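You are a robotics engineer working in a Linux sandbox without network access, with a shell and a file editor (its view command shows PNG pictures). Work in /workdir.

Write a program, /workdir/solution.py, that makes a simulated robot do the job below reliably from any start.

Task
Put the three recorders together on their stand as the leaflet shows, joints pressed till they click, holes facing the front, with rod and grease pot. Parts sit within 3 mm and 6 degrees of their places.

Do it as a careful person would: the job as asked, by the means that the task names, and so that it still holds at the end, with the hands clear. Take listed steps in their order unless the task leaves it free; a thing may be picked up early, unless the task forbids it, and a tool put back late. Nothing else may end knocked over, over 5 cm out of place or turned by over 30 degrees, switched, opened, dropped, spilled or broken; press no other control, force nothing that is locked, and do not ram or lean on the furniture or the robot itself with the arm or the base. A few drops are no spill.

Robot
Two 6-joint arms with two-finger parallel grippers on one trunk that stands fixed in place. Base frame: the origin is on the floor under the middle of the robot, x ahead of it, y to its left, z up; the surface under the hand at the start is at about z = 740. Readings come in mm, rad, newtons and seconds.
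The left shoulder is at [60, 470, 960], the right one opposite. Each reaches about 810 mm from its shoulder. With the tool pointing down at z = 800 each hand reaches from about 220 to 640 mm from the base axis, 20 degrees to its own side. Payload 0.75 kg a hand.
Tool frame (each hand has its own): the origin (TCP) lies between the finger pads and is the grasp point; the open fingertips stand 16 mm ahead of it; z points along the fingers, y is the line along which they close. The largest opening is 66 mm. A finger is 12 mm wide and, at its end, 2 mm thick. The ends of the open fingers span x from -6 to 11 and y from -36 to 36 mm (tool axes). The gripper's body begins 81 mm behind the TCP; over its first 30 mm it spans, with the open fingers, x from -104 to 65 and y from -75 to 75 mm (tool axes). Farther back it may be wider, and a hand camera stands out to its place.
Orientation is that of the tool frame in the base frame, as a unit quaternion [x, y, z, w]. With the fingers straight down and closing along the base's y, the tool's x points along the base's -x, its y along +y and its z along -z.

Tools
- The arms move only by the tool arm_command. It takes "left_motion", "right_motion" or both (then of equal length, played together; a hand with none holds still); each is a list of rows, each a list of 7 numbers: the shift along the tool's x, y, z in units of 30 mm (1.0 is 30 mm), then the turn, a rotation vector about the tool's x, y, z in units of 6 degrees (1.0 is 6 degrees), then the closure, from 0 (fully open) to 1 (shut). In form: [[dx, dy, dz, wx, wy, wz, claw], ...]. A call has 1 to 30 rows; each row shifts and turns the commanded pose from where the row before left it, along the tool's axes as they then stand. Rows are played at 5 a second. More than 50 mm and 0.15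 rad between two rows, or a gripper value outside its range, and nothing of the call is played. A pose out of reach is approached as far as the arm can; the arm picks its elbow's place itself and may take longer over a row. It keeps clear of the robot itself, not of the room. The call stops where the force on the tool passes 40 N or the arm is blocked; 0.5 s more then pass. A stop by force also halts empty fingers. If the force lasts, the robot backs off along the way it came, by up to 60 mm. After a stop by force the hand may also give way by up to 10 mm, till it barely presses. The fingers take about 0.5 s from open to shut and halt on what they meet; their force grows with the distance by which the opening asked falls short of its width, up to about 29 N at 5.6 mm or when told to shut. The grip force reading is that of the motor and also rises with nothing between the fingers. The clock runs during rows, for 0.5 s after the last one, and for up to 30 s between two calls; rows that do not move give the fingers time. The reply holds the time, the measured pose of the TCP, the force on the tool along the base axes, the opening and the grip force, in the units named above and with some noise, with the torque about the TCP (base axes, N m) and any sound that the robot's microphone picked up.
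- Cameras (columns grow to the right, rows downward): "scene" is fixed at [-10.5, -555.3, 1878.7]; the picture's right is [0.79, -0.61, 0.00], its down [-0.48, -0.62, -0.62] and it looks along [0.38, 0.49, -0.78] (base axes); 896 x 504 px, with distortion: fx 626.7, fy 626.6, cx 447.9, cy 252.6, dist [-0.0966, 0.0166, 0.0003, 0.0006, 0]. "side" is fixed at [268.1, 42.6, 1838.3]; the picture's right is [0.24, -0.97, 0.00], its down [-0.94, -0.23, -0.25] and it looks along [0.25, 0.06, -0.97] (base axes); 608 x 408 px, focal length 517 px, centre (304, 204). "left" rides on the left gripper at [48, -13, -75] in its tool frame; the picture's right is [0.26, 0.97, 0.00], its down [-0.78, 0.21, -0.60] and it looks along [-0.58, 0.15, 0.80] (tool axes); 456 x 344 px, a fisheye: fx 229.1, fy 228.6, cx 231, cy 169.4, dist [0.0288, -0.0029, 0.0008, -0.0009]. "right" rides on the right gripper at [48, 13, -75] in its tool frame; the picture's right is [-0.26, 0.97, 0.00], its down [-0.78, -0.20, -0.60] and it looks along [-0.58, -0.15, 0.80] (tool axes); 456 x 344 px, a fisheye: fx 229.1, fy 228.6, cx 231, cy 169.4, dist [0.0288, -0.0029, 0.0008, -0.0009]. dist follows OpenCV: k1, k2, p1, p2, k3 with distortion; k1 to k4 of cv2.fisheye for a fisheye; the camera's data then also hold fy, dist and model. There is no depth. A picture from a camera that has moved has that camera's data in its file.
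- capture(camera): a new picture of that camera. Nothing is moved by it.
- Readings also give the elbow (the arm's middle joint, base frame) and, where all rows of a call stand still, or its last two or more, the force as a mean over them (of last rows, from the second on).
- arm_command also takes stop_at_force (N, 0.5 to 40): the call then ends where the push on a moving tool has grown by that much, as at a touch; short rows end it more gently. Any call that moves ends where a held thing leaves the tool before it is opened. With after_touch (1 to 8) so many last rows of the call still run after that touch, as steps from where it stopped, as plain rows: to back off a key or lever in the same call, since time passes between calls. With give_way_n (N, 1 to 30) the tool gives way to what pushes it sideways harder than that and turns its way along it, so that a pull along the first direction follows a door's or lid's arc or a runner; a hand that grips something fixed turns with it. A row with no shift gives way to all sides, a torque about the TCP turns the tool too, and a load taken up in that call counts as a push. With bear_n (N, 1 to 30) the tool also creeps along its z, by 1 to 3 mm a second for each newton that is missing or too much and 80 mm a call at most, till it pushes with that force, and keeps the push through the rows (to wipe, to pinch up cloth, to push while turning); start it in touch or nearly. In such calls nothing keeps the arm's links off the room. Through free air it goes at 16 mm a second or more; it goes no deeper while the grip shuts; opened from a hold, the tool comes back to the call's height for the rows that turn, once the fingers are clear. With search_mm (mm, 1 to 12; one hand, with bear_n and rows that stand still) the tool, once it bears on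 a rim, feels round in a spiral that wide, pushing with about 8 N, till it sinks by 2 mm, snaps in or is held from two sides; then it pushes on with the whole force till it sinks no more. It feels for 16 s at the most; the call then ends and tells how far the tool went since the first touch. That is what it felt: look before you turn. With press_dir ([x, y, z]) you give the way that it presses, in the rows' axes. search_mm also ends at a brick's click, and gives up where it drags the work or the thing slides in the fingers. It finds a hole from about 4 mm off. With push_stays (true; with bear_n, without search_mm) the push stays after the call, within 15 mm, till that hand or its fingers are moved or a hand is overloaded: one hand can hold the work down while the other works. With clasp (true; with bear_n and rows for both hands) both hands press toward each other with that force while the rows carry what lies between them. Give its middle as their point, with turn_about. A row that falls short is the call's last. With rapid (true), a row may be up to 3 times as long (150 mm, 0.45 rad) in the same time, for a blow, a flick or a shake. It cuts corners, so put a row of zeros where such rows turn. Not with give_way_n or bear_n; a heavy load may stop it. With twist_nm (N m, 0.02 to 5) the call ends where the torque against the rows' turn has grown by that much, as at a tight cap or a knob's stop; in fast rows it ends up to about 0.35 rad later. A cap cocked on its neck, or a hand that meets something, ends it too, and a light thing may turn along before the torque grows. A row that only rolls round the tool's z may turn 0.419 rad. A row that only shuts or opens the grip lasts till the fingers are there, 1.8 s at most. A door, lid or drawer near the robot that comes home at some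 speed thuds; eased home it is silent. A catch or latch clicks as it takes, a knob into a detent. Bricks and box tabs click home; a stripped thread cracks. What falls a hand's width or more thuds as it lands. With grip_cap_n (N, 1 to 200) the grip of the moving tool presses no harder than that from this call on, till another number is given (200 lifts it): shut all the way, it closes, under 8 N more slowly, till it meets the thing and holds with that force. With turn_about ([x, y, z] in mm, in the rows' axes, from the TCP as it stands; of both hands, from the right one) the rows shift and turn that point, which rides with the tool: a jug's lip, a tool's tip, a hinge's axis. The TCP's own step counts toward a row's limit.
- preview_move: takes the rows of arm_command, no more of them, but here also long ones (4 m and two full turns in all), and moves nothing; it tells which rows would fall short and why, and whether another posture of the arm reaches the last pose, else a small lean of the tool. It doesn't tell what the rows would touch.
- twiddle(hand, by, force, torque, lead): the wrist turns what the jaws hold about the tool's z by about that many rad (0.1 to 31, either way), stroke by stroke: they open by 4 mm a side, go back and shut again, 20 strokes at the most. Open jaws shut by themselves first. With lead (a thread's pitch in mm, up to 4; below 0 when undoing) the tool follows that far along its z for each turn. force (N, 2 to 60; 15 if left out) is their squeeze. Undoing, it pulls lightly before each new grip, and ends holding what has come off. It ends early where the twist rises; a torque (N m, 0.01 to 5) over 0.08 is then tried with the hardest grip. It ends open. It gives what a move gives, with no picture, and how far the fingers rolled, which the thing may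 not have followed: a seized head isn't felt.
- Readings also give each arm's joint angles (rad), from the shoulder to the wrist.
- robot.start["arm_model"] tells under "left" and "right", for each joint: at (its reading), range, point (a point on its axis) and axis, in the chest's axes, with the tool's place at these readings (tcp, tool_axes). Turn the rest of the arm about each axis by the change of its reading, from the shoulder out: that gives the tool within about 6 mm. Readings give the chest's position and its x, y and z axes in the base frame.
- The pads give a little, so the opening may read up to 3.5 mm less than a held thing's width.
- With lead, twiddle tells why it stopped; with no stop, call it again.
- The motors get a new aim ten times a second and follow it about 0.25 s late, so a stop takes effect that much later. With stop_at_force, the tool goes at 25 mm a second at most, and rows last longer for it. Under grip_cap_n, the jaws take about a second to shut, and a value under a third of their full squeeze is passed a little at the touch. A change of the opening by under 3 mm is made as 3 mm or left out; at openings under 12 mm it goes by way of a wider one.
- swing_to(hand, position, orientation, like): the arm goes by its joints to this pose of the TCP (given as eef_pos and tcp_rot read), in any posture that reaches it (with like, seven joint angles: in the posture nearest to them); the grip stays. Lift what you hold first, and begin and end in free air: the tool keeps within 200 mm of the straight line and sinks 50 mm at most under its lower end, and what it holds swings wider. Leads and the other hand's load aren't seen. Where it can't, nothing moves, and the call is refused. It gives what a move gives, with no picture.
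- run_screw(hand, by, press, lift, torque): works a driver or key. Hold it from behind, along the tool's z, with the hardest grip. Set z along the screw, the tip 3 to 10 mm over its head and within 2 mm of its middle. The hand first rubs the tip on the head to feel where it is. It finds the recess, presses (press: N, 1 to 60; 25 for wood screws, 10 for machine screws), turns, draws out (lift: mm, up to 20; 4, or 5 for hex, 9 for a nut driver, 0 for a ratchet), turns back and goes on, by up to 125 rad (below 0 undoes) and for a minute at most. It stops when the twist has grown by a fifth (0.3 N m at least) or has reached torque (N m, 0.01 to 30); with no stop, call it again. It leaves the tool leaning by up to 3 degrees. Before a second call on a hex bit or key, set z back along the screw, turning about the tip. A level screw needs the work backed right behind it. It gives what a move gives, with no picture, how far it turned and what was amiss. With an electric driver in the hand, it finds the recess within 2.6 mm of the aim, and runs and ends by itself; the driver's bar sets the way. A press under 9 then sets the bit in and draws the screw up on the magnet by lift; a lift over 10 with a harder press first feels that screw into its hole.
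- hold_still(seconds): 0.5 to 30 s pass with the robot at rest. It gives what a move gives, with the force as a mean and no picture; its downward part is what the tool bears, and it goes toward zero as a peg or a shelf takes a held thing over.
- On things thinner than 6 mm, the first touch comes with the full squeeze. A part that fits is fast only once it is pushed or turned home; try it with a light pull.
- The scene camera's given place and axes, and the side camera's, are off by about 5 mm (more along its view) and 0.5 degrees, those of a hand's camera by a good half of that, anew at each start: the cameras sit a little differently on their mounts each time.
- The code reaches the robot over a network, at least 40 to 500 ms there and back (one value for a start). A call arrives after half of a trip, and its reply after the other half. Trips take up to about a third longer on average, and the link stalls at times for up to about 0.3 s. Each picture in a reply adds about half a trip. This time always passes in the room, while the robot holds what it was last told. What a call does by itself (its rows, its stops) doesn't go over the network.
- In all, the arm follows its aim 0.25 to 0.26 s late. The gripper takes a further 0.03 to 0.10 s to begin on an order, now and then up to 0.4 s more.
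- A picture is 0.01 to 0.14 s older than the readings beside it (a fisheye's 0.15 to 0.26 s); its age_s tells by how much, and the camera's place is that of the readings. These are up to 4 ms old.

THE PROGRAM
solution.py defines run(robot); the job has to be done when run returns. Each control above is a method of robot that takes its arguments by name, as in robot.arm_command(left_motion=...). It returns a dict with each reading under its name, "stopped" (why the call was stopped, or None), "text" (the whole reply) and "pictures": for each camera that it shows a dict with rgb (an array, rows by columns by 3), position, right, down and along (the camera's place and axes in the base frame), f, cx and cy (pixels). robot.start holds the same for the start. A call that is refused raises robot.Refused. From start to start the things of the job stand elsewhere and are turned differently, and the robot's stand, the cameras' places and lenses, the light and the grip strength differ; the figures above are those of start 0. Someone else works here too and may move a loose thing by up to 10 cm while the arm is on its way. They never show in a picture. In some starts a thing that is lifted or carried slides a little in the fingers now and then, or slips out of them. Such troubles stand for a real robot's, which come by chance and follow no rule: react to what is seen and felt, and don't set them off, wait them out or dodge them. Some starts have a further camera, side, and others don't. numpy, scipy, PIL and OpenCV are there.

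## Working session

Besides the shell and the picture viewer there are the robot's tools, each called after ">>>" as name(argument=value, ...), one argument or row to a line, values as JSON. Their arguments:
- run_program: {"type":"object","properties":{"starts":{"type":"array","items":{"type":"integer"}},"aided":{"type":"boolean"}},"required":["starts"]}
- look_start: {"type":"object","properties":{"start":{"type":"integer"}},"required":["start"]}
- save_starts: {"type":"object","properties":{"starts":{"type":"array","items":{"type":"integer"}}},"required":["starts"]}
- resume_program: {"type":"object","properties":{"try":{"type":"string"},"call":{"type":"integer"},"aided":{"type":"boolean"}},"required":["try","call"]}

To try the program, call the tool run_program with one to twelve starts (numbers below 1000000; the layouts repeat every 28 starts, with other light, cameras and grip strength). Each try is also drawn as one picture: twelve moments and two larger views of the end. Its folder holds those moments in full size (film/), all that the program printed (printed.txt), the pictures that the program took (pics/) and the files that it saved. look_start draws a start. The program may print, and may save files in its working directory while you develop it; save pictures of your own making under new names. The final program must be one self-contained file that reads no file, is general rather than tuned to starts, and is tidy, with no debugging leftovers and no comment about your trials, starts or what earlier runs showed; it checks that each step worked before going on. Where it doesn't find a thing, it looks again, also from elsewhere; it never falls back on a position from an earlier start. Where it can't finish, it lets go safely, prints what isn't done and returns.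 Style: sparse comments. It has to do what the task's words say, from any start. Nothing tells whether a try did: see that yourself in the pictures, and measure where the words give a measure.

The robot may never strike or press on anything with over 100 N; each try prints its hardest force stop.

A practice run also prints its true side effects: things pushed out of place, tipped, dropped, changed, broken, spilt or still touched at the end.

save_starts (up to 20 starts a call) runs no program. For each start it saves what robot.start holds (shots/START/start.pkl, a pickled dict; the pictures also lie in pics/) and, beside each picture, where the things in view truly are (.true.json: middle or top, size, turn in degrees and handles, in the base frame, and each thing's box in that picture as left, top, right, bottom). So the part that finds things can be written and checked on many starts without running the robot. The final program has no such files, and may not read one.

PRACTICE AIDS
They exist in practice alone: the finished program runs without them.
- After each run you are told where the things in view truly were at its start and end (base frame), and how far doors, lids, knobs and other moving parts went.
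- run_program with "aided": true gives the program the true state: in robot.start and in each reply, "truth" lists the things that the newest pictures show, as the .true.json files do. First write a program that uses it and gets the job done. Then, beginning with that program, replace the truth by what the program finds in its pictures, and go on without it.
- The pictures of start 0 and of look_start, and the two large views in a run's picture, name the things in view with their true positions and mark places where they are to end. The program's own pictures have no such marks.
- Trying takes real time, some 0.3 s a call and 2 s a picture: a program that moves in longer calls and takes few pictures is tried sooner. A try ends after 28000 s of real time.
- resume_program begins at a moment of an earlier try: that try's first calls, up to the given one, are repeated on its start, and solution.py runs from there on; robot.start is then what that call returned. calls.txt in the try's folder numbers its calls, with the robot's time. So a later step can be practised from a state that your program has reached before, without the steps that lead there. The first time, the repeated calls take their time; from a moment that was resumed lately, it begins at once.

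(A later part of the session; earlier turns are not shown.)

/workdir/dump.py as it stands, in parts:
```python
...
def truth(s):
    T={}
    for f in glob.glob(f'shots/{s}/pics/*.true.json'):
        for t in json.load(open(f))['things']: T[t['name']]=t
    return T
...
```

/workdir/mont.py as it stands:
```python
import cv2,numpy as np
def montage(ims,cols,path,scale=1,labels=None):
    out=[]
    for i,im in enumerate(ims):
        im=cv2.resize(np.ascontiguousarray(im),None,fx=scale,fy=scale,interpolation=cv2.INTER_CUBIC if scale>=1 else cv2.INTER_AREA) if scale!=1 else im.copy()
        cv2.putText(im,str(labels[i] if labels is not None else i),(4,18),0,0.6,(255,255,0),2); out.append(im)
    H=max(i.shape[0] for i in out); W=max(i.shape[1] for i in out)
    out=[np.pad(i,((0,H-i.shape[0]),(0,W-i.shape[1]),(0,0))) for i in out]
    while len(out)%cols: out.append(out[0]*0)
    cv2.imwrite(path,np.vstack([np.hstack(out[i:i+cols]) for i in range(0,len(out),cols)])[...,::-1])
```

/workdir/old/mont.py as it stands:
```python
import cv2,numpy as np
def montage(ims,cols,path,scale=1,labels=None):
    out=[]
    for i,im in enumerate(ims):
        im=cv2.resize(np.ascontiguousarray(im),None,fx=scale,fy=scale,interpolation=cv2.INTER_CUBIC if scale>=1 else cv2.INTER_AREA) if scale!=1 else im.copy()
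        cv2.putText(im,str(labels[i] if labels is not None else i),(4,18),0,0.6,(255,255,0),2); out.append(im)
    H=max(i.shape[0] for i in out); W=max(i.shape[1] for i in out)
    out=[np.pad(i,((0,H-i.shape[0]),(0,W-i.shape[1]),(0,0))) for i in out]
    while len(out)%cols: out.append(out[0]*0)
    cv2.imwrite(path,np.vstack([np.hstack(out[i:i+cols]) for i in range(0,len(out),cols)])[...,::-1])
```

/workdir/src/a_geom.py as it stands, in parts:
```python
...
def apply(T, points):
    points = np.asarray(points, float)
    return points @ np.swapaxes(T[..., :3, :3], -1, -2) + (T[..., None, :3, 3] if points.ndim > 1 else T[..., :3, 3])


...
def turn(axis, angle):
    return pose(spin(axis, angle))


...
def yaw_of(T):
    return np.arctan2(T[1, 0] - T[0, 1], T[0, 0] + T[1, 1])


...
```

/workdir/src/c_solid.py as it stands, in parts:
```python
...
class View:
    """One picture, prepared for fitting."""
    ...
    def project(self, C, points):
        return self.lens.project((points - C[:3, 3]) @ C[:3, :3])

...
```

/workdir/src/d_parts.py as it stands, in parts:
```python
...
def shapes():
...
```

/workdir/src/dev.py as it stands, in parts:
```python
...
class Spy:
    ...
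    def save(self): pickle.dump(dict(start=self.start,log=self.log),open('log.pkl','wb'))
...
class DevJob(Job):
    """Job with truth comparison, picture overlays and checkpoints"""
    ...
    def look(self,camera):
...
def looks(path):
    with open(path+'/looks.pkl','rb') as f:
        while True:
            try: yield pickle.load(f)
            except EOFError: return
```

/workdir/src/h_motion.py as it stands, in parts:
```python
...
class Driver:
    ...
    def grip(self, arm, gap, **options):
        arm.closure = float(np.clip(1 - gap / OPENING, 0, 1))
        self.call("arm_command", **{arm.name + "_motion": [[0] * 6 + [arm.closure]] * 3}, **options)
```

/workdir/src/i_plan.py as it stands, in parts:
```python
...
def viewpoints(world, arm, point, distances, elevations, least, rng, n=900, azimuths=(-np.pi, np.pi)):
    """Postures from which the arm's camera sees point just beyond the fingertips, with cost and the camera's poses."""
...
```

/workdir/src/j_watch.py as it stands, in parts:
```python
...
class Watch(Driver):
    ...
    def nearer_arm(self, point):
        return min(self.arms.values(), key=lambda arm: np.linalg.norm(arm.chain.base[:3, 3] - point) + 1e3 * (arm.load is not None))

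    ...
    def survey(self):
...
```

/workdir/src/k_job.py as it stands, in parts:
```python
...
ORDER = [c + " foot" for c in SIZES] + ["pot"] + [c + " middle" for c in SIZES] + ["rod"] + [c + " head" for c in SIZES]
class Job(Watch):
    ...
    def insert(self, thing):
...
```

>>> run_program(
  starts=[9,1],
  aided=true,
)

```text
start 9: the program ran to its end; ended at 178 s after 62 calls; force stops 0; side effects: rec sopranino foot is still touched; picture: runs/014_start9/film.png
truly, at the start (base frame, mm): recorder stand middle [467.0, 141.0, 783.0], turned -91.0 degrees; brown foot joint middle [331.0, -189.0, 792.0], turned -138.0 degrees; cream foot joint middle [402.0, 570.0, 776.0], turned 121.0 degrees; black foot joint middle [550.0, -294.0, 767.0], turned -72.0 degrees; cleaning rod middle [517.0, -217.0, 772.0], turned -90.0 degrees; cork grease pot middle [604.0, 581.0, 750.0], turned -126.0 degrees; brown middle joint middle [517.0, -108.0, 772.0], turned -90.0 degrees; brown head joint middle [485.0, 457.0, 772.0], turned -97.0 degrees; cream middle joint middle [516.0, -163.0, 772.0], turned -90.0 degrees; cream head joint middle [469.0, 323.0, 772.0], turned -97.0 degrees; black middle joint middle [516.0, -53.0, 772.0], turned -90.0 degrees; black head joint middle [477.0, 388.0, 772.0], turned -97.0 degrees; short felted rest middle [477.0, 390.0, 755.0], turned -97.0 degrees; long felted rest middle [519.0, -131.0, 756.0], turned -90.0 degrees
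truly, at the end (base frame, mm): recorder stand middle [467.0, 141.0, 783.0], turned -91.0 degrees; brown foot joint middle [331.0, -189.0, 792.0], turned -138.0 degrees; cream foot joint middle [402.0, 570.0, 776.0], turned 121.0 degrees; black foot joint middle [326.0, 36.0, 891.0], turned -140.0 degrees; cleaning rod middle [517.0, -217.0, 772.0], turned -90.0 degrees; cork grease pot middle [604.0, 581.0, 750.0], turned -126.0 degrees; brown middle joint middle [517.0, -108.0, 772.0], turned -90.0 degrees; brown head joint middle [485.0, 457.0, 772.0], turned -97.0 degrees; cream middle joint middle [516.0, -163.0, 772.0], turned -90.0 degrees; cream head joint middle [469.0, 323.0, 772.0], turned -97.0 degrees; black middle joint middle [516.0, -53.0, 772.0], turned -90.0 degrees; black head joint middle [477.0, 388.0, 772.0], turned -97.0 degrees; long felted rest middle [519.0, -131.0, 756.0], turned -90.0 degrees; short felted rest middle [477.0, 390.0, 755.0], turned -97.0 degrees
left 
    locate left brown foot [] None
    locate left cream foot [0.74] [400.32 568.44]
    locate left black foot [] None
    locate left pot [0.32] [599.88 580.18]
   #15 right 
    locate right brown foot [0.47 0.08 0.06 0.01] [ 329.85 -188.13]
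    locate right black foot [0.65 0.48 0.34] [ 547.1  -293.69]
   #17 left 
   #19 left 
    face [np.float64(129.0), np.float64(192.0)]
   #21 left 
    face [np.float64(117.0), np.float64(209.0)]
   #23 right 
   #26 right 
    face [np.float64(119.0), np.float64(183.0)]
    travel right off the planned way
   #30 right 
    face [np.float64(109.0), np.float64(155.0)]
[stand [-1.9  0.   0. ] tilt 0.0/0 yaw -91.1/-91.0]
[leaflet [ 0.6  1.  -1. ] tilt 0.0/0 yaw -76.7/-77.0]
[pot [-1.5 -0.7  0.3] tilt 0.0/0 yaw 0.0/-126.0]
[long rest [-0.3 -0.2 -1.4] tilt 0.0/0 yaw -89.7/-90.0]
[short rest [-1.1  0.3 -1.7] tilt 0.0/0 yaw -96.7/-97.0]
[brown foot [-0.  -0.1  0.2] tilt 0.0/0 yaw -0.0/-138.0]
[cream foot [ 0.1 -0.1 -0. ] tilt 0.0/0 yaw 0.0/121.0]
[black foot [-1.  -0.2  0.2] tilt 0.0/0 yaw 0.0/-72.0]
== checkpoint survey call 30 clock 87.0 cpu 12
    ways l inf l inf l inf r 8.0 r 30.4 r inf
   #34 right 
   #37 right 
    took black foot right h 47 tilt 45 off 1.9 gap 20.8 of 22.3
   #45 right black foot:64/0.7 [black foot [ 0.7 -0.1 -0.6] tilt 0.3/1 yaw -72.0/-72.0]
    present 161 97
   #48 left black foot:88/0.6 [black foot [ 0.4 -0.9 -2.5] tilt 79.1/83 yaw 77.2/127.0]
    present 0 122
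   #53 left black foot:81/0.5 [black foot [0.8 1.  1. ] tilt 82.2/82 yaw 15.5/-31.0]
    present 0 92
   #56 left black foot:81/0.4 [black foot [ 1.2  1.1 -1.1] tilt 85.0/85 yaw -30.9/-68.0]
    present 76 89
   #62 left black foot:11/1.0 [black foot [ 1.   0.9 -0.5] tilt 61.6/62 yaw -130.7/-140.0]
Traceback (most recent call last):
  File "solution.py", line 13, in run
    J.pick(t); J.orient(t)
               ~~~~~~~~^^^
  File "/workdir/src/k_job.py", line 198, in orient
    self.present(thing, k * 60 * DEG)
    ~~~~~~~~~~~~^^^^^^^^^^^^^^^^^^^^^
  File "/workdir/src/k_job.py", line 187, in present
    self.go(holder, q[holder.name][0])
    ~~~~~~~^^^^^^^^^^^^^^^^^^^^^^^^^^^
  File "/workdir/src/j_watch.py", line 34, in go
    self.park(other)
    ~~~~~~~~~^^^^^^^
  File "/workdir/src/j_watch.py", line 27, in park
    self.travel(arm, goal)
    ~~~~~~~~~~~^^^^^^^^^^^
  File "/workdir/src/h_motion.py", line 143, in travel
    raise Trouble(f"no clear way for the {arm.name} arm")
h_motion.Trouble: no clear way for the left arm

start 1: the program ran to its end; ended at 175 s after 65 calls; force stops 0; side effects: rec sopranino foot is still touched; picture: runs/014_start1/film.png
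truly, at the start (base frame, mm): recorder stand middle [438.0, 157.0, 783.0], turned -29.0 degrees; brown foot joint middle [444.0, -247.0, 792.0], turned 167.0 degrees; cream foot joint middle [404.0, 571.0, 776.0], turned -133.0 degrees; black foot joint middle [519.0, -294.0, 767.0], turned -127.0 degrees; cleaning rod middle [425.0, -180.0, 772.0], turned -87.0 degrees; cork grease pot middle [610.0, 569.0, 750.0], turned -94.0 degrees; brown middle joint middle [420.0, -71.0, 772.0], turned -87.0 degrees; brown head joint middle [440.0, 463.0, 772.0], turned -119.0 degrees; cream middle joint middle [422.0, -126.0, 772.0], turned -87.0 degrees; cream head joint middle [375.0, 345.0, 772.0], turned -119.0 degrees; black middle joint middle [417.0, -16.0, 772.0], turned -87.0 degrees; black head joint middle [406.0, 402.0, 772.0], turned -119.0 degrees; long felted rest middle [424.0, -94.0, 756.0], turned -87.0 degrees; short felted rest middle [407.0, 404.0, 755.0], turned -119.0 degrees
truly, at the end (base frame, mm): recorder stand middle [438.0, 157.0, 783.0], turned -29.0 degrees; brown foot joint middle [444.0, -247.0, 792.0], turned 167.0 degrees; cream foot joint middle [404.0, 571.0, 776.0], turned -133.0 degrees; black foot joint middle [390.0, 94.0, 906.0], turned 174.0 degrees; cleaning rod middle [425.0, -180.0, 772.0], turned -87.0 degrees; cork grease pot middle [610.0, 569.0, 750.0], turned -94.0 degrees; brown middle joint middle [420.0, -71.0, 772.0], turned -87.0 degrees; brown head joint middle [440.0, 463.0, 772.0], turned -119.0 degrees; cream middle joint middle [422.0, -126.0, 772.0], turned -87.0 degrees; cream head joint middle [375.0, 345.0, 772.0], turned -119.0 degrees; black middle joint middle [417.0, -16.0, 772.0], turned -87.0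 degrees; black head joint middle [406.0, 402.0, 772.0], turned -119.0 degrees; long felted rest middle [424.0, -94.0, 756.0], turned -87.0 degrees; short felted rest middle [407.0, 404.0, 755.0], turned -119.0 degrees; recorder leaflet middle [755.0, 113.0, 873.0], turned -91.0 degrees
t cream foot [0.67] [401.03 569.24]
    locate left black foot [] None
    locate left pot [0.44] [604.21 566.54]
   #15 right 
    locate right brown foot [0.65] [ 442.92 -250.92]
    locate right black foot [0.64 0.15] [ 517.57 -298.38]
   #17 left 
   #19 left 
    face [np.float64(102.0), np.float64(177.0)]
   #21 left 
    face [np.float64(117.0), np.float64(187.0)]
   #24 right 
   #26 right 
    face [np.float64(93.0), np.float64(177.0)]
   #29 right 
    face [np.float64(86.0), np.float64(164.0)]
[stand [-1.7 -2.5 -0. ] tilt 0.0/0 yaw -28.9/-29.0]
[leaflet [ 0.8  0.8 -1. ] tilt 0.0/0 yaw -91.2/-91.0]
[pot [-1.9  1.   0.3] tilt 0.0/0 yaw 0.0/-94.0]
[long rest [-0.1 -0.2 -1.3] tilt 0.0/0 yaw -87.2/-87.0]
[short rest [-1.1  1.3 -1.6] tilt 0.0/0 yaw -118.9/-119.0]
[brown foot [ 1.  -0.2  0.2] tilt 0.0/0 yaw 0.0/167.0]
[cream foot [-0.2  1.   0. ] tilt 0.0/0 yaw 0.0/-133.0]
[black foot [ 0.3 -0.2  0.2] tilt 0.0/0 yaw 0.0/-127.0]
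== checkpoint survey call 29 clock 70.1 cpu 11
    ways l inf l inf l inf r inf r 30.4 r inf
   #32 right 
   #35 right 
    took black foot right h 47 tilt 90 off 0.8 gap 21.2 of 22.3
   #43 right black foot:101/1.0 [black foot [-0.1  0.5 -0.2] tilt 0.5/1 yaw -127.0/-127.0]
    present 37 91
   #47 left black foot:91/0.6 [black foot [ 0.1 -0.2 -1.3] tilt 36.1/37 yaw 74.3/81.0]
    present 140 88
   #51 left black foot:55/0.6 [black foot [ 0.4 -0.4 -1.3] tilt 49.4/49 yaw 16.4/17.0]
    present 230 107
   #56 left black foot:65/0.5 [black foot [ 1.  -0.8 -2. ] tilt 70.7/71 yaw -35.2/-37.0]
    present 0 119
   #60 left black foot:63/0.6 [black foot [ 0.6  0.3 -1.5] tilt 70.6/71 yaw -95.6/-65.0]
    present 10 87
   #65 left black foot:93/0.5 [black foot [ 0.9 -0.2 -1.6] tilt 52.5/53 yaw -174.4/174.0]
Traceback (most recent call last):
  File "solution.py", line 13, in run
    J.pick(t); J.orient(t)
               ~~~~~~~~^^^
  File "/workdir/src/k_job.py", line 198, in orient
    self.present(thing, k * 60 * DEG)
    ~~~~~~~~~~~~^^^^^^^^^^^^^^^^^^^^^
  File "/workdir/src/k_job.py", line 187, in present
    self.go(holder, q[holder.name][0])
    ~~~~~~~^^^^^^^^^^^^^^^^^^^^^^^^^^^
  File "/workdir/src/j_watch.py", line 34, in go
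    self.park(other)
    ~~~~~~~~~^^^^^^^
  File "/workdir/src/j_watch.py", line 27, in park
    self.travel(arm, goal)
    ~~~~~~~~~~~^^^^^^^^^^^
  File "/workdir/src/h_motion.py", line 143, in travel
    raise Trouble(f"no clear way for the {arm.name} arm")
h_motion.Trouble: no clear way for the left arm
```

```bash
cd /workdir; export OMP_NUM_THREADS=1; cat > t.py <<'E'
import sys; sys.path.insert(0,'src')
from dev import *
ims=[];lab=[]
for r in ('014_start9','014_start1'):
  for L in looks('runs/'+r):
    if L['held'] and L['camera']=='left':
        v=View(L['camera'],L['picture']); ims.append(np.clip(v.rgb*1.6,0,255).astype(np.uint8)); lab.append(L['n'])
montage(ims,3,'v/a.png',1.4,lab)
E
python3 t.py
```

```text
(no output)
```

View /workdir/v/a.png

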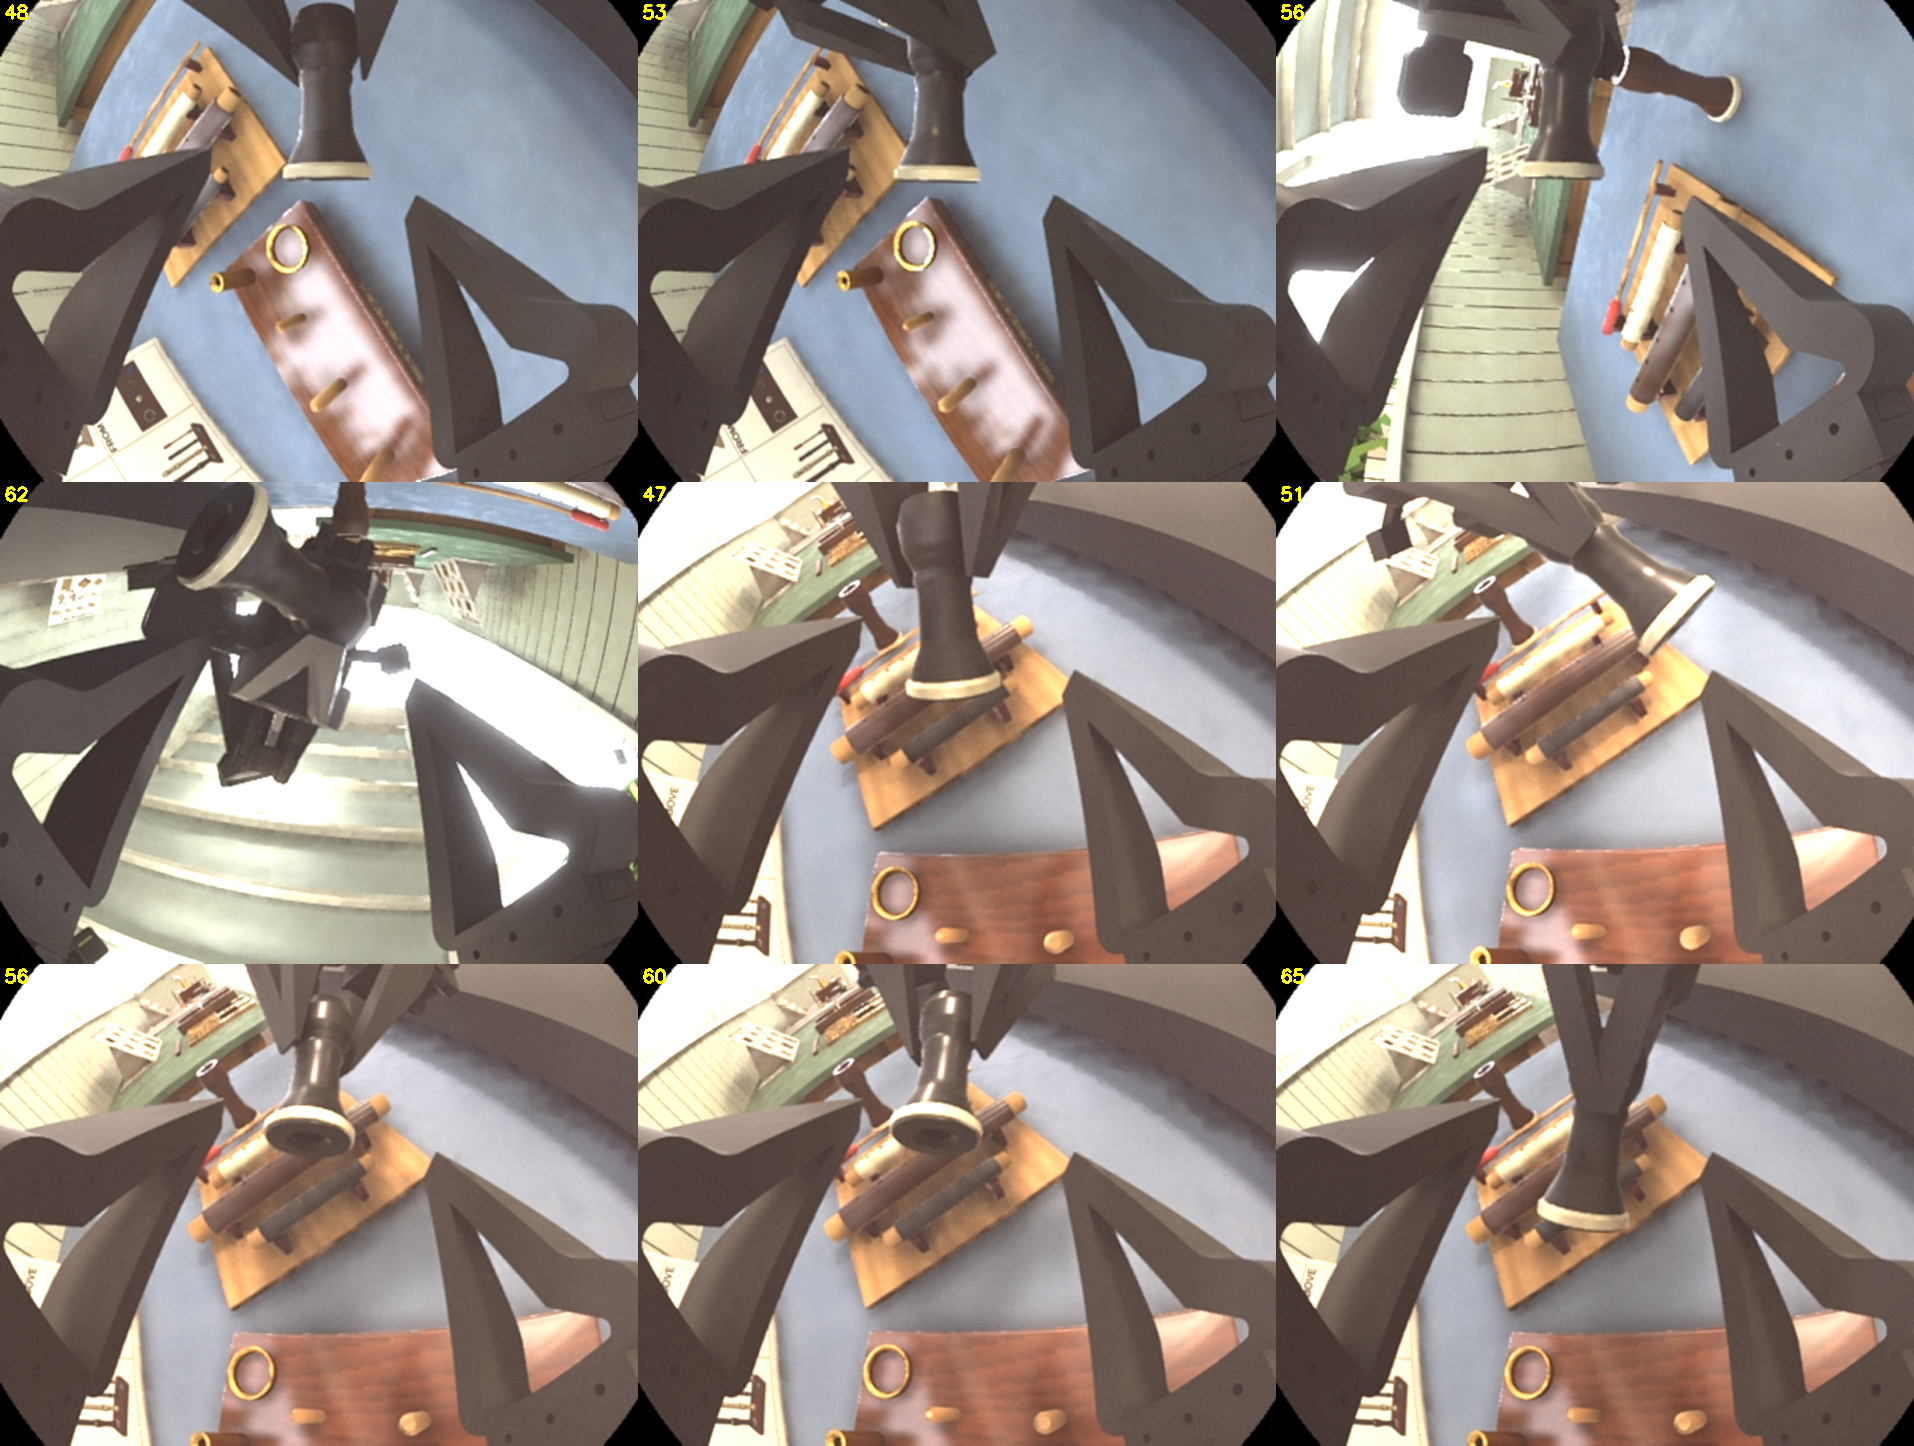

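```bash
cd /workdir; cat > solution.py <<'E'
import sys; sys.path.insert(0,'/workdir/src')
from dev import *
def run(robot):
    J=DevJob(robot); W=J.world; th=J.things
    try:
        J.survey()
        for name in ORDER[:3]:
            t=th[name]; yaw=J.robot.truth[name].get('yaw')*DEG
            t.local=t.local@turn(2,yaw-yaw_of(t.pose))
            arm=J.nearer_arm(t.middle); J.grip(arm,66)
            spot=apply(t.pose,(0,-0.6*t.radius,0.6*t.length))
            for da,d in ((0,(75,100)),(30,(75,100)),(-30,(90,120)),(0,(120,150))):
                a=yaw-np.pi/2+da*DEG
                cost,q,C=viewpoints(W,arm,spot,d,(0,50),10,J.rng,3000,(a-0.15,a+0.15))
                if not len(q): print('none',name,da); continue
                k=np.argmin(0.2*cost-10*C[:,2,2])
                try: J.go(arm,q[k])
                except Trouble as e: print(e); continue
                print(name,da,np.degrees(np.arcsin(-C[k,2,2]))); J.look(arm.name)
    except Exception: traceback.print_exc(file=sys.stdout)
    finally: J.robot.save()
E
```

```text
(no output)
```

>>> run_program(
  starts=[1,2,7,21],
  aided=true,
)

```text
start 1: the program ran to its end; ended at 148 s after 47 calls; force stops 0; side effects: none; picture: runs/015_start1/film.png
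truly, at the start (base frame, mm): recorder stand middle [438.0, 157.0, 783.0], turned -29.0 degrees; brown foot joint middle [444.0, -247.0, 792.0], turned 167.0 degrees; cream foot joint middle [404.0, 571.0, 776.0], turned -133.0 degrees; black foot joint middle [519.0, -294.0, 767.0], turned -127.0 degrees; cleaning rod middle [425.0, -180.0, 772.0], turned -87.0 degrees; cork grease pot middle [610.0, 569.0, 750.0], turned -94.0 degrees; brown middle joint middle [420.0, -71.0, 772.0], turned -87.0 degrees; brown head joint middle [440.0, 463.0, 772.0], turned -119.0 degrees; cream middle joint middle [422.0, -126.0, 772.0], turned -87.0 degrees; cream head joint middle [375.0, 345.0, 772.0], turned -119.0 degrees; black middle joint middle [417.0, -16.0, 772.0], turned -87.0 degrees; black head joint middle [406.0, 402.0, 772.0], turned -119.0 degrees; long felted rest middle [424.0, -94.0, 756.0], turned -87.0 degrees; short felted rest middle [407.0, 404.0, 755.0], turned -119.0 degrees
truly, at the end (base frame, mm): recorder stand middle [379.0, 183.0, 783.0], turned -29.0 degrees; brown foot joint middle [444.0, -247.0, 792.0], turned 167.0 degrees; cream foot joint middle [404.0, 571.0, 776.0], turned -133.0 degrees; black foot joint middle [519.0, -294.0, 767.0], turned -127.0 degrees; cleaning rod middle [425.0, -180.0, 772.0], turned -87.0 degrees; cork grease pot middle [610.0, 569.0, 750.0], turned -94.0 degrees; brown middle joint middle [420.0, -71.0, 772.0], turned -87.0 degrees; brown head joint middle [440.0, 463.0, 772.0], turned -119.0 degrees; cream middle joint middle [422.0, -126.0, 772.0], turned -87.0 degrees; cream head joint middle [375.0, 345.0, 772.0], turned -119.0 degrees; black middle joint middle [417.0, -16.0, 772.0], turned -87.0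 degrees; black head joint middle [406.0, 402.0, 772.0], turned -119.0 degrees; long felted rest middle [424.0, -94.0, 756.0], turned -87.0 degrees; short felted rest middle [407.0, 404.0, 755.0], turned -119.0 degrees; recorder leaflet middle [755.0, 113.0, 873.0], turned -91.0 degrees
   #3 scene 
    locate scene leaflet [0.67 0.62 0.5  0.16] [753.91 106.98]
    locate scene long rest [0.66 0.52 0.47 0.44] [425.35 -98.65]
    locate scene short rest [0.61 0.39 0.29 0.28] [405.53 397.43]
    locate scene stand [0.8  0.68 0.64 0.23] [438.   150.25]
    face [np.float64(77.0), np.float64(97.0)]
   #4 side 
   #6 left 
   #9 left brown middle:75/0.3 cream middle:23/0.1
    face [np.float64(111.0), np.float64(195.0)]
   #11 right 
   #13 left 
    locate left brown foot [] None
    locate left cream foot [0.66] [401.1  569.24]
    locate left black foot [] None
    locate left pot [0.43] [604.27 566.39]
   #15 right 
    locate right brown foot [0.65] [ 442.92 -251.39]
    locate right black foot [0.64 0.14] [ 516.68 -298.92]
   #17 left 
   #19 left 
    face [np.float64(101.0), np.float64(170.0)]
   #21 left stand:303/0.0
    face [np.float64(72.0), np.float64(3.0)]
    recheck stand 0.1
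    locate right stand [0.41 0.36 0.36 0.32] [375.59 179.97]
   #24 right stand:161/0.2
    recheck stand 0.07
    locate right stand [0.43 0.37 0.26 0.22] [374.55 178.2 ]
    face [np.float64(93.0), np.float64(154.0)]
   #26 right stand:235/0.3
    face [np.float64(93.0), np.float64(150.0)]
   #29 right 
    face [np.float64(95.0), np.float64(170.0)]
none black foot 0
none black foot 30
black foot -30 25.18851154324903
   #32 right 
no clear way for the right arm
no clear way for the left arm
no clear way for the left arm
cream foot -30 -13.468438583047549
   #37 left leaflet:46/0.2
cream foot 0 -12.858918726962575
   #39 left leaflet:83/0.3 short rest:79/0.2
brown foot 0 -2.1865498653743303
   #42 right 
no clear way for the right arm
brown foot -30 14.770213903155097
   #45 right 
brown foot 0 0.8079394726451763
   #47 right

start 2: the program ran to its end; ended at 102 s after 53 calls; force stops 0; side effects: none; picture: runs/015_start2/film.png
truly, at the start (base frame, mm): recorder stand middle [552.0, 94.0, 783.0], turned -119.0 degrees; brown foot joint middle [422.0, -331.0, 792.0], turned -82.0 degrees; cream foot joint middle [337.0, 469.0, 776.0], turned -156.0 degrees; black foot joint middle [529.0, -365.0, 767.0], turned -65.0 degrees; cleaning rod middle [557.0, -255.0, 772.0], turned -90.0 degrees; cork grease pot middle [533.0, 549.0, 750.0], turned -107.0 degrees; brown middle joint middle [557.0, -145.0, 772.0], turned -90.0 degrees; brown head joint middle [584.0, 425.0, 772.0], turned -88.0 degrees; cream middle joint middle [557.0, -200.0, 772.0], turned -90.0 degrees; cream head joint middle [589.0, 290.0, 772.0], turned -88.0 degrees; black middle joint middle [557.0, -90.0, 772.0], turned -90.0 degrees; black head joint middle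 [587.0, 355.0, 772.0], turned -88.0 degrees; long felted rest middle [560.0, -169.0, 756.0], turned -90.0 degrees; short felted rest middle [587.0, 358.0, 755.0], turned -88.0 degrees
truly, at the end (base frame, mm): recorder stand middle [552.0, 94.0, 783.0], turned -119.0 degrees; brown foot joint middle [422.0, -331.0, 792.0], turned -82.0 degrees; cream foot joint middle [337.0, 469.0, 776.0], turned -156.0 degrees; black foot joint middle [529.0, -365.0, 767.0], turned -65.0 degrees; cleaning rod middle [557.0, -255.0, 772.0], turned -90.0 degrees; cork grease pot middle [533.0, 549.0, 750.0], turned -107.0 degrees; brown middle joint middle [557.0, -145.0, 772.0], turned -90.0 degrees; brown head joint middle [584.0, 425.0, 772.0], turned -88.0 degrees; cream middle joint middle [557.0, -200.0, 772.0], turned -90.0 degrees; cream head joint middle [589.0, 290.0, 772.0], turned -88.0 degrees; black middle joint middle [557.0, -90.0, 772.0], turned -90.0 degrees; black head joint middle [587.0, 355.0, 772.0], turned -88.0 degrees; short felted rest middle [587.0, 358.0, 755.0], turned -88.0 degrees; recorder leaflet middle [819.0, 13.0, 873.0], turned -97.0 degrees; long felted rest middle [560.0, -169.0, 756.0], turned -90.0 degrees
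   #3 scene 
    locate scene leaflet [0.38 0.31 0.29 0.29] [824.33  10.79]
    locate scene long rest [0.69 0.49 0.46 0.42] [ 564.9  -168.55]
    locate scene short rest [0.77 0.51 0.26 0.22] [588.09 356.55]
    locate scene stand [0.66 0.66 0.45 0.44] [556.57  94.1 ]
    face [np.float64(59.00000000000001), np.float64(73.0)]
   #4 side 
   #6 left 
   #9 left brown middle:41/0.2
    face [np.float64(71.0), np.float64(147.0)]
   #11 right 
   #13 right 
    face [np.float64(129.0), np.float64(237.0)]
   #15 left 
    locate left brown foot [] None
    locate left cream foot [] None
    locate left black foot [-0.03] [341.25 464.67]
    locate left pot [0.29] [532.14 548.46]
   #17 right 
    locate right brown foot [0.73] [ 421.64 -331.82]
    locate right cream foot [] None
    locate right black foot [0.72] [ 527.65 -363.98]
    locate right pot [] None
   #19 left 
    locate left cream foot [] None
    locate left pot [] None
   #21 left 
    locate left cream foot [] None
    locate left pot [0.11] [336.22 466.81]
   #23 right 
    locate right cream foot [] None
    locate right pot [] None
   #25 left 
    locate left cream foot [] None
    locate left pot [0.33] [532.24 549.12]
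   #27 right 
    locate right cream foot [] None
   #29 left 
    locate left cream foot [] None
   #31 right 
    locate right cream foot [] None
   #33 left 
    locate left cream foot [0.04] [ 739.26 -159.89]
   #35 left 
    locate left cream foot [0.33 0.14] [337.74 469.47]
   #37 right 
    locate right cream foot [] None
   #39 left 
    locate left cream foot [] None
   #41 left 
    locate left cream foot [] None
   #43 right brown middle:96/0.3
    locate right cream foot [] None
   #45 left 
    locate left cream foot [] None
   #47 right brown middle:42/0.1
    locate right cream foot [] None
   #49 left 
    locate left cream foot [] None
   #51 right 
    locate right cream foot [] None
   #53 left 
    locate left cream foot [] None
Traceback (most recent call last):
  File "solution.py", line 6, in run
    J.survey()
    ~~~~~~~~^^
  File "/workdir/src/j_watch.py", line 175, in survey
    self.find(self.missing())
    ~~~~~~~~~^^^^^^^^^^^^^^^^
  File "/workdir/src/j_watch.py", line 143, in find
    raise Trouble("not found: " + ", ".join(lost))
h_motion.Trouble: not found: cream foot

start 7: the program ran to its end; ended at 178 s after 53 calls; force stops 0; side effects: none; picture: runs/015_start7/film.png
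truly, at the start (base frame, mm): recorder stand middle [464.0, 44.0, 783.0], turned -95.0 degrees; brown foot joint middle [472.0, -432.0, 792.0], turned 58.0 degrees; cream foot joint middle [399.0, 496.0, 776.0], turned 7.0 degrees; black foot joint middle [534.0, -421.0, 767.0], turned -113.0 degrees; cleaning rod middle [597.0, -309.0, 772.0], turned -91.0 degrees; cork grease pot middle [566.0, 509.0, 750.0], turned -106.0 degrees; brown middle joint middle [598.0, -200.0, 772.0], turned -91.0 degrees; brown head joint middle [447.0, 385.0, 772.0], turned -88.0 degrees; cream middle joint middle [597.0, -255.0, 772.0], turned -91.0 degrees; cream head joint middle [452.0, 250.0, 772.0], turned -88.0 degrees; black middle joint middle [598.0, -145.0, 772.0], turned -91.0 degrees; black head joint middle [450.0, 315.0, 772.0], turned -88.0 degrees; long felted rest middle [600.0, -223.0, 756.0], turned -91.0 degrees; short felted rest middle [450.0, 318.0, 755.0], turned -88.0 degrees
truly, at the end (base frame, mm): recorder stand middle [464.0, 44.0, 783.0], turned -95.0 degrees; brown foot joint middle [472.0, -432.0, 792.0], turned 58.0 degrees; cream foot joint middle [399.0, 496.0, 776.0], turned 7.0 degrees; black foot joint middle [534.0, -421.0, 767.0], turned -113.0 degrees; cleaning rod middle [597.0, -309.0, 772.0], turned -91.0 degrees; cork grease pot middle [566.0, 509.0, 750.0], turned -106.0 degrees; brown middle joint middle [598.0, -200.0, 772.0], turned -91.0 degrees; brown head joint middle [447.0, 385.0, 772.0], turned -88.0 degrees; cream middle joint middle [597.0, -255.0, 772.0], turned -91.0 degrees; cream head joint middle [452.0, 250.0, 772.0], turned -88.0 degrees; black middle joint middle [598.0, -145.0, 772.0], turned -91.0 degrees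; black head joint middle [450.0, 315.0, 772.0], turned -88.0 degrees; long felted rest middle [600.0, -223.0, 756.0], turned -91.0 degrees; short felted rest middle [450.0, 318.0, 755.0], turned -88.0 degrees
   #3 scene 
    locate scene leaflet [0.43 0.35 0.23 0.16] [793.32 166.03]
    locate scene long rest [0.74 0.57 0.54 0.51] [ 600.54 -217.46]
    locate scene short rest [0.68 0.53 0.32 0.27] [448.99 320.09]
    locate scene stand [0.78 0.74 0.52 0.51] [462.99  50.1 ]
    face [np.float64(76.0), np.float64(116.0)]
   #4 side 
   #6 left 
   #8 left brown middle:29/0.3
    face [np.float64(51.0), np.float64(113.0)]
   #10 right 
   #12 right 
    face [np.float64(126.0), np.float64(223.0)]
   #14 left 
    locate left brown foot [] None
    locate left cream foot [0.73 0.73] [397.86 495.94]
    locate left black foot [] None
    locate left pot [0.3  0.16] [562.85 508.91]
   #16 right 
    locate right brown foot [0.72 0.  ] [ 471.95 -429.73]
    locate right black foot [0.51 0.51] [ 530.24 -417.8 ]
   #18 left black middle:28/0.2
   #20 left 
    face [np.float64(129.0), np.float64(191.0)]
   #22 left black middle:21/0.1
    face [np.float64(119.0), np.float64(161.0)]
   #25 right 
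   #27 right 
    face [np.float64(100.0), np.float64(176.0)]
   #29 right 
    face [np.float64(125.0), np.float64(194.0)]
none black foot 0
none black foot 30
black foot -30 27.744316323512383
   #32 right 
black foot 0 12.233079242347236
   #35 right 
cream foot 0 5.007697705875177
   #38 left 
cream foot 30 4.735341062243201
   #40 left 
no clear way for the left arm
cream foot 0 -4.246101086907829
   #43 left 
brown foot 0 7.757346448983856
   #48 right 
no clear way for the right arm
brown foot -30 -13.596780350879714
   #50 right rod:40/0.3
brown foot 0 5.255764539862606
   #53 right

start 21: the program ran to its end; ended at 103 s after 50 calls; force stops 0; side effects: none; picture: runs/015_start21/film.png
truly, at the start (base frame, mm): recorder stand middle [501.0, 156.0, 783.0], turned 30.0 degrees; brown foot joint middle [361.0, -323.0, 792.0], turned 110.0 degrees; cream foot joint middle [426.0, 578.0, 776.0], turned -106.0 degrees; black foot joint middle [598.0, -223.0, 767.0], turned -55.0 degrees; cleaning rod middle [426.0, -211.0, 772.0], turned -96.0 degrees; cork grease pot middle [505.0, 529.0, 750.0], turned -80.0 degrees; brown middle joint middle [438.0, -102.0, 772.0], turned -96.0 degrees; brown head joint middle [439.0, 458.0, 772.0], turned -94.0 degrees; cream middle joint middle [432.0, -157.0, 772.0], turned -96.0 degrees; cream head joint middle [429.0, 323.0, 772.0], turned -94.0 degrees; black middle joint middle [443.0, -47.0, 772.0], turned -96.0 degrees; black head joint middle [434.0, 388.0, 772.0], turned -94.0 degrees; long felted rest middle [438.0, -126.0, 756.0], turned -96.0 degrees; short felted rest middle [434.0, 390.0, 755.0], turned -94.0 degrees
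truly, at the end (base frame, mm): recorder stand middle [501.0, 156.0, 783.0], turned 30.0 degrees; brown foot joint middle [361.0, -323.0, 792.0], turned 110.0 degrees; cream foot joint middle [426.0, 578.0, 776.0], turned -106.0 degrees; black foot joint middle [598.0, -223.0, 767.0], turned -55.0 degrees; cleaning rod middle [426.0, -211.0, 772.0], turned -96.0 degrees; cork grease pot middle [505.0, 529.0, 750.0], turned -80.0 degrees; brown middle joint middle [438.0, -102.0, 772.0], turned -96.0 degrees; brown head joint middle [439.0, 458.0, 772.0], turned -94.0 degrees; cream middle joint middle [432.0, -157.0, 772.0], turned -96.0 degrees; cream head joint middle [429.0, 323.0, 772.0], turned -94.0 degrees; black middle joint middle [443.0, -47.0, 772.0], turned -96.0 degrees; black head joint middle [434.0, 388.0, 772.0], turned -94.0 degrees; recorder leaflet middle [778.0, 117.0, 873.0], turned -92.0 degrees; short felted rest middle [434.0, 390.0, 755.0], turned -94.0 degrees; long felted rest middle [438.0, -126.0, 756.0], turned -96.0 degrees
   #3 scene 
    locate scene leaflet [0.49 0.49 0.38 0.37] [ 830.79 -139.89]
    locate scene long rest [0.72 0.46 0.45 0.44] [ 440.55 -126.64]
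    locate scene short rest [0.7  0.37 0.25 0.11] [432.79 391.76]
    locate scene stand [0.82 0.78 0.74 0.3 ] [500.01 162.85]
    face [np.float64(90.0), np.float64(120.0)]
   #4 side 
    locate side leaflet [0.59 0.43 0.42 0.28] [773.55 116.21]
   #6 left 
   #8 left 
    face [np.float64(84.0), np.float64(172.0)]
   #10 right 
   #12 left 
    locate left brown foot [] None
    locate left cream foot [0.11] [424.56 579.24]
    locate left black foot [] None
    locate left pot [0.1] [424.96 578.01]
   #14 right 
    locate right brown foot [0.68] [ 359.69 -323.81]
    locate right cream foot [] None
    locate right black foot [0.22 0.19 0.15] [ 693.12 -507.95]
    locate right pot [] None
   #16 left 
    locate left cream foot [0.06] [446.02 140.45]
    locate left black foot [0.45] [ 596.75 -218.63]
    locate left pot [] None
   #18 left 
    locate left cream foot [] None
    locate left pot [] None
   #20 right 
    locate right cream foot [0.02] [721.65  10.69]
    locate right pot [] None
   #22 left 
    locate left cream foot [0.65] [424.09 579.52]
    locate left pot [] None
   #24 right brown middle:34/0.1
    locate right pot [] None
   #26 left 
    locate left pot [] None
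   #28 right 
    locate right pot [] None
   #30 left 
    locate left pot [0.11] [ 534.64 -507.7 ]
   #32 left 
    locate left pot [0.27] [503.86 531.24]
   #34 right 
    locate right pot [0.23] [ 790.92 -507.96]
   #36 left 
    locate left pot [0.14 0.09 0.08] [ 769.23 -500.24]
   #38 left 
    locate left pot [0.14] [500.48 528.71]
   #40 right brown middle:69/0.3
    locate right pot [] None
   #42 left 
    locate left pot [0.19] [501.89 530.61]
    recheck long rest -0.01
    locate right long rest [] None
   #44 right long rest:30/0.3
    locate right pot [0.2  0.19 0.13] [ 794.7  -508.78]
   #46 left 
    locate left pot [] None
   #48 right 
    locate right pot [0.2] [ 751.47 -513.48]
   #50 left 
    locate left pot [0.09 0.09] [ 799.02 -498.1 ]
Traceback (most recent call last):
  File "solution.py", line 6, in run
    J.survey()
    ~~~~~~~~^^
  File "/workdir/src/j_watch.py", line 175, in survey
    self.find(self.missing())
    ~~~~~~~~~^^^^^^^^^^^^^^^^
  File "/workdir/src/j_watch.py", line 143, in find
    raise Trouble("not found: " + ", ".join(lost))
h_motion.Trouble: not found: pot
```

```bash
cd /workdir; export OMP_NUM_THREADS=1; cat > t.py <<'E'
import sys; sys.path.insert(0,'src')
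from dev import *
ims=[];lab=[]
for r,ns in (('015_start2',(15,19,21)),('015_start21',(12,14,32))):
  for L in looks('runs/'+r):
    if L['n'] in ns:
        v=View(L['camera'],L['picture']); ims.append(np.clip(v.rgb,0,255).astype(np.uint8)); lab.append(L['n'])
montage(ims,3,'v/a.png',1.2,lab)
ims=[];lab=[]
SH=shapes()
for r in ('015_start1','015_start7'):
  for L in looks('runs/'+r):
    if L['n']>30:
        v=View(L['camera'],L['picture'])
        n=min([k for k in L['poses'] if 'foot' in k],key=lambda k:np.linalg.norm(L['poses'][k][:3,3]-L['C'][:3,3]))
        k,m=SCALES[n.split()[0]]
        p=v.project(L['C'],apply(L['poses'][n],(0,-12*k,62*m)))
        c=cv2.getRectSubPix(v.rgb,(90,90),tuple(map(float,p)))
        lo,hi=np.percentile(c[30:60,35:55],[1,97]); c=np.clip((c-lo)/(hi-lo)*170+40,0,255).astype(np.uint8)
        c=cv2.resize(c,None,fx=3,fy=3,interpolation=cv2.INTER_CUBIC); cv2.circle(c,(135,135),30,(0,255,0),1)
        ims.append(c); lab.append('%d %s %d-%d'%(L['n'],n[:2],lo,hi))
montage(ims,5,'v/b.png',1,lab)
E
python3 t.py
```

```text
(no output)
```

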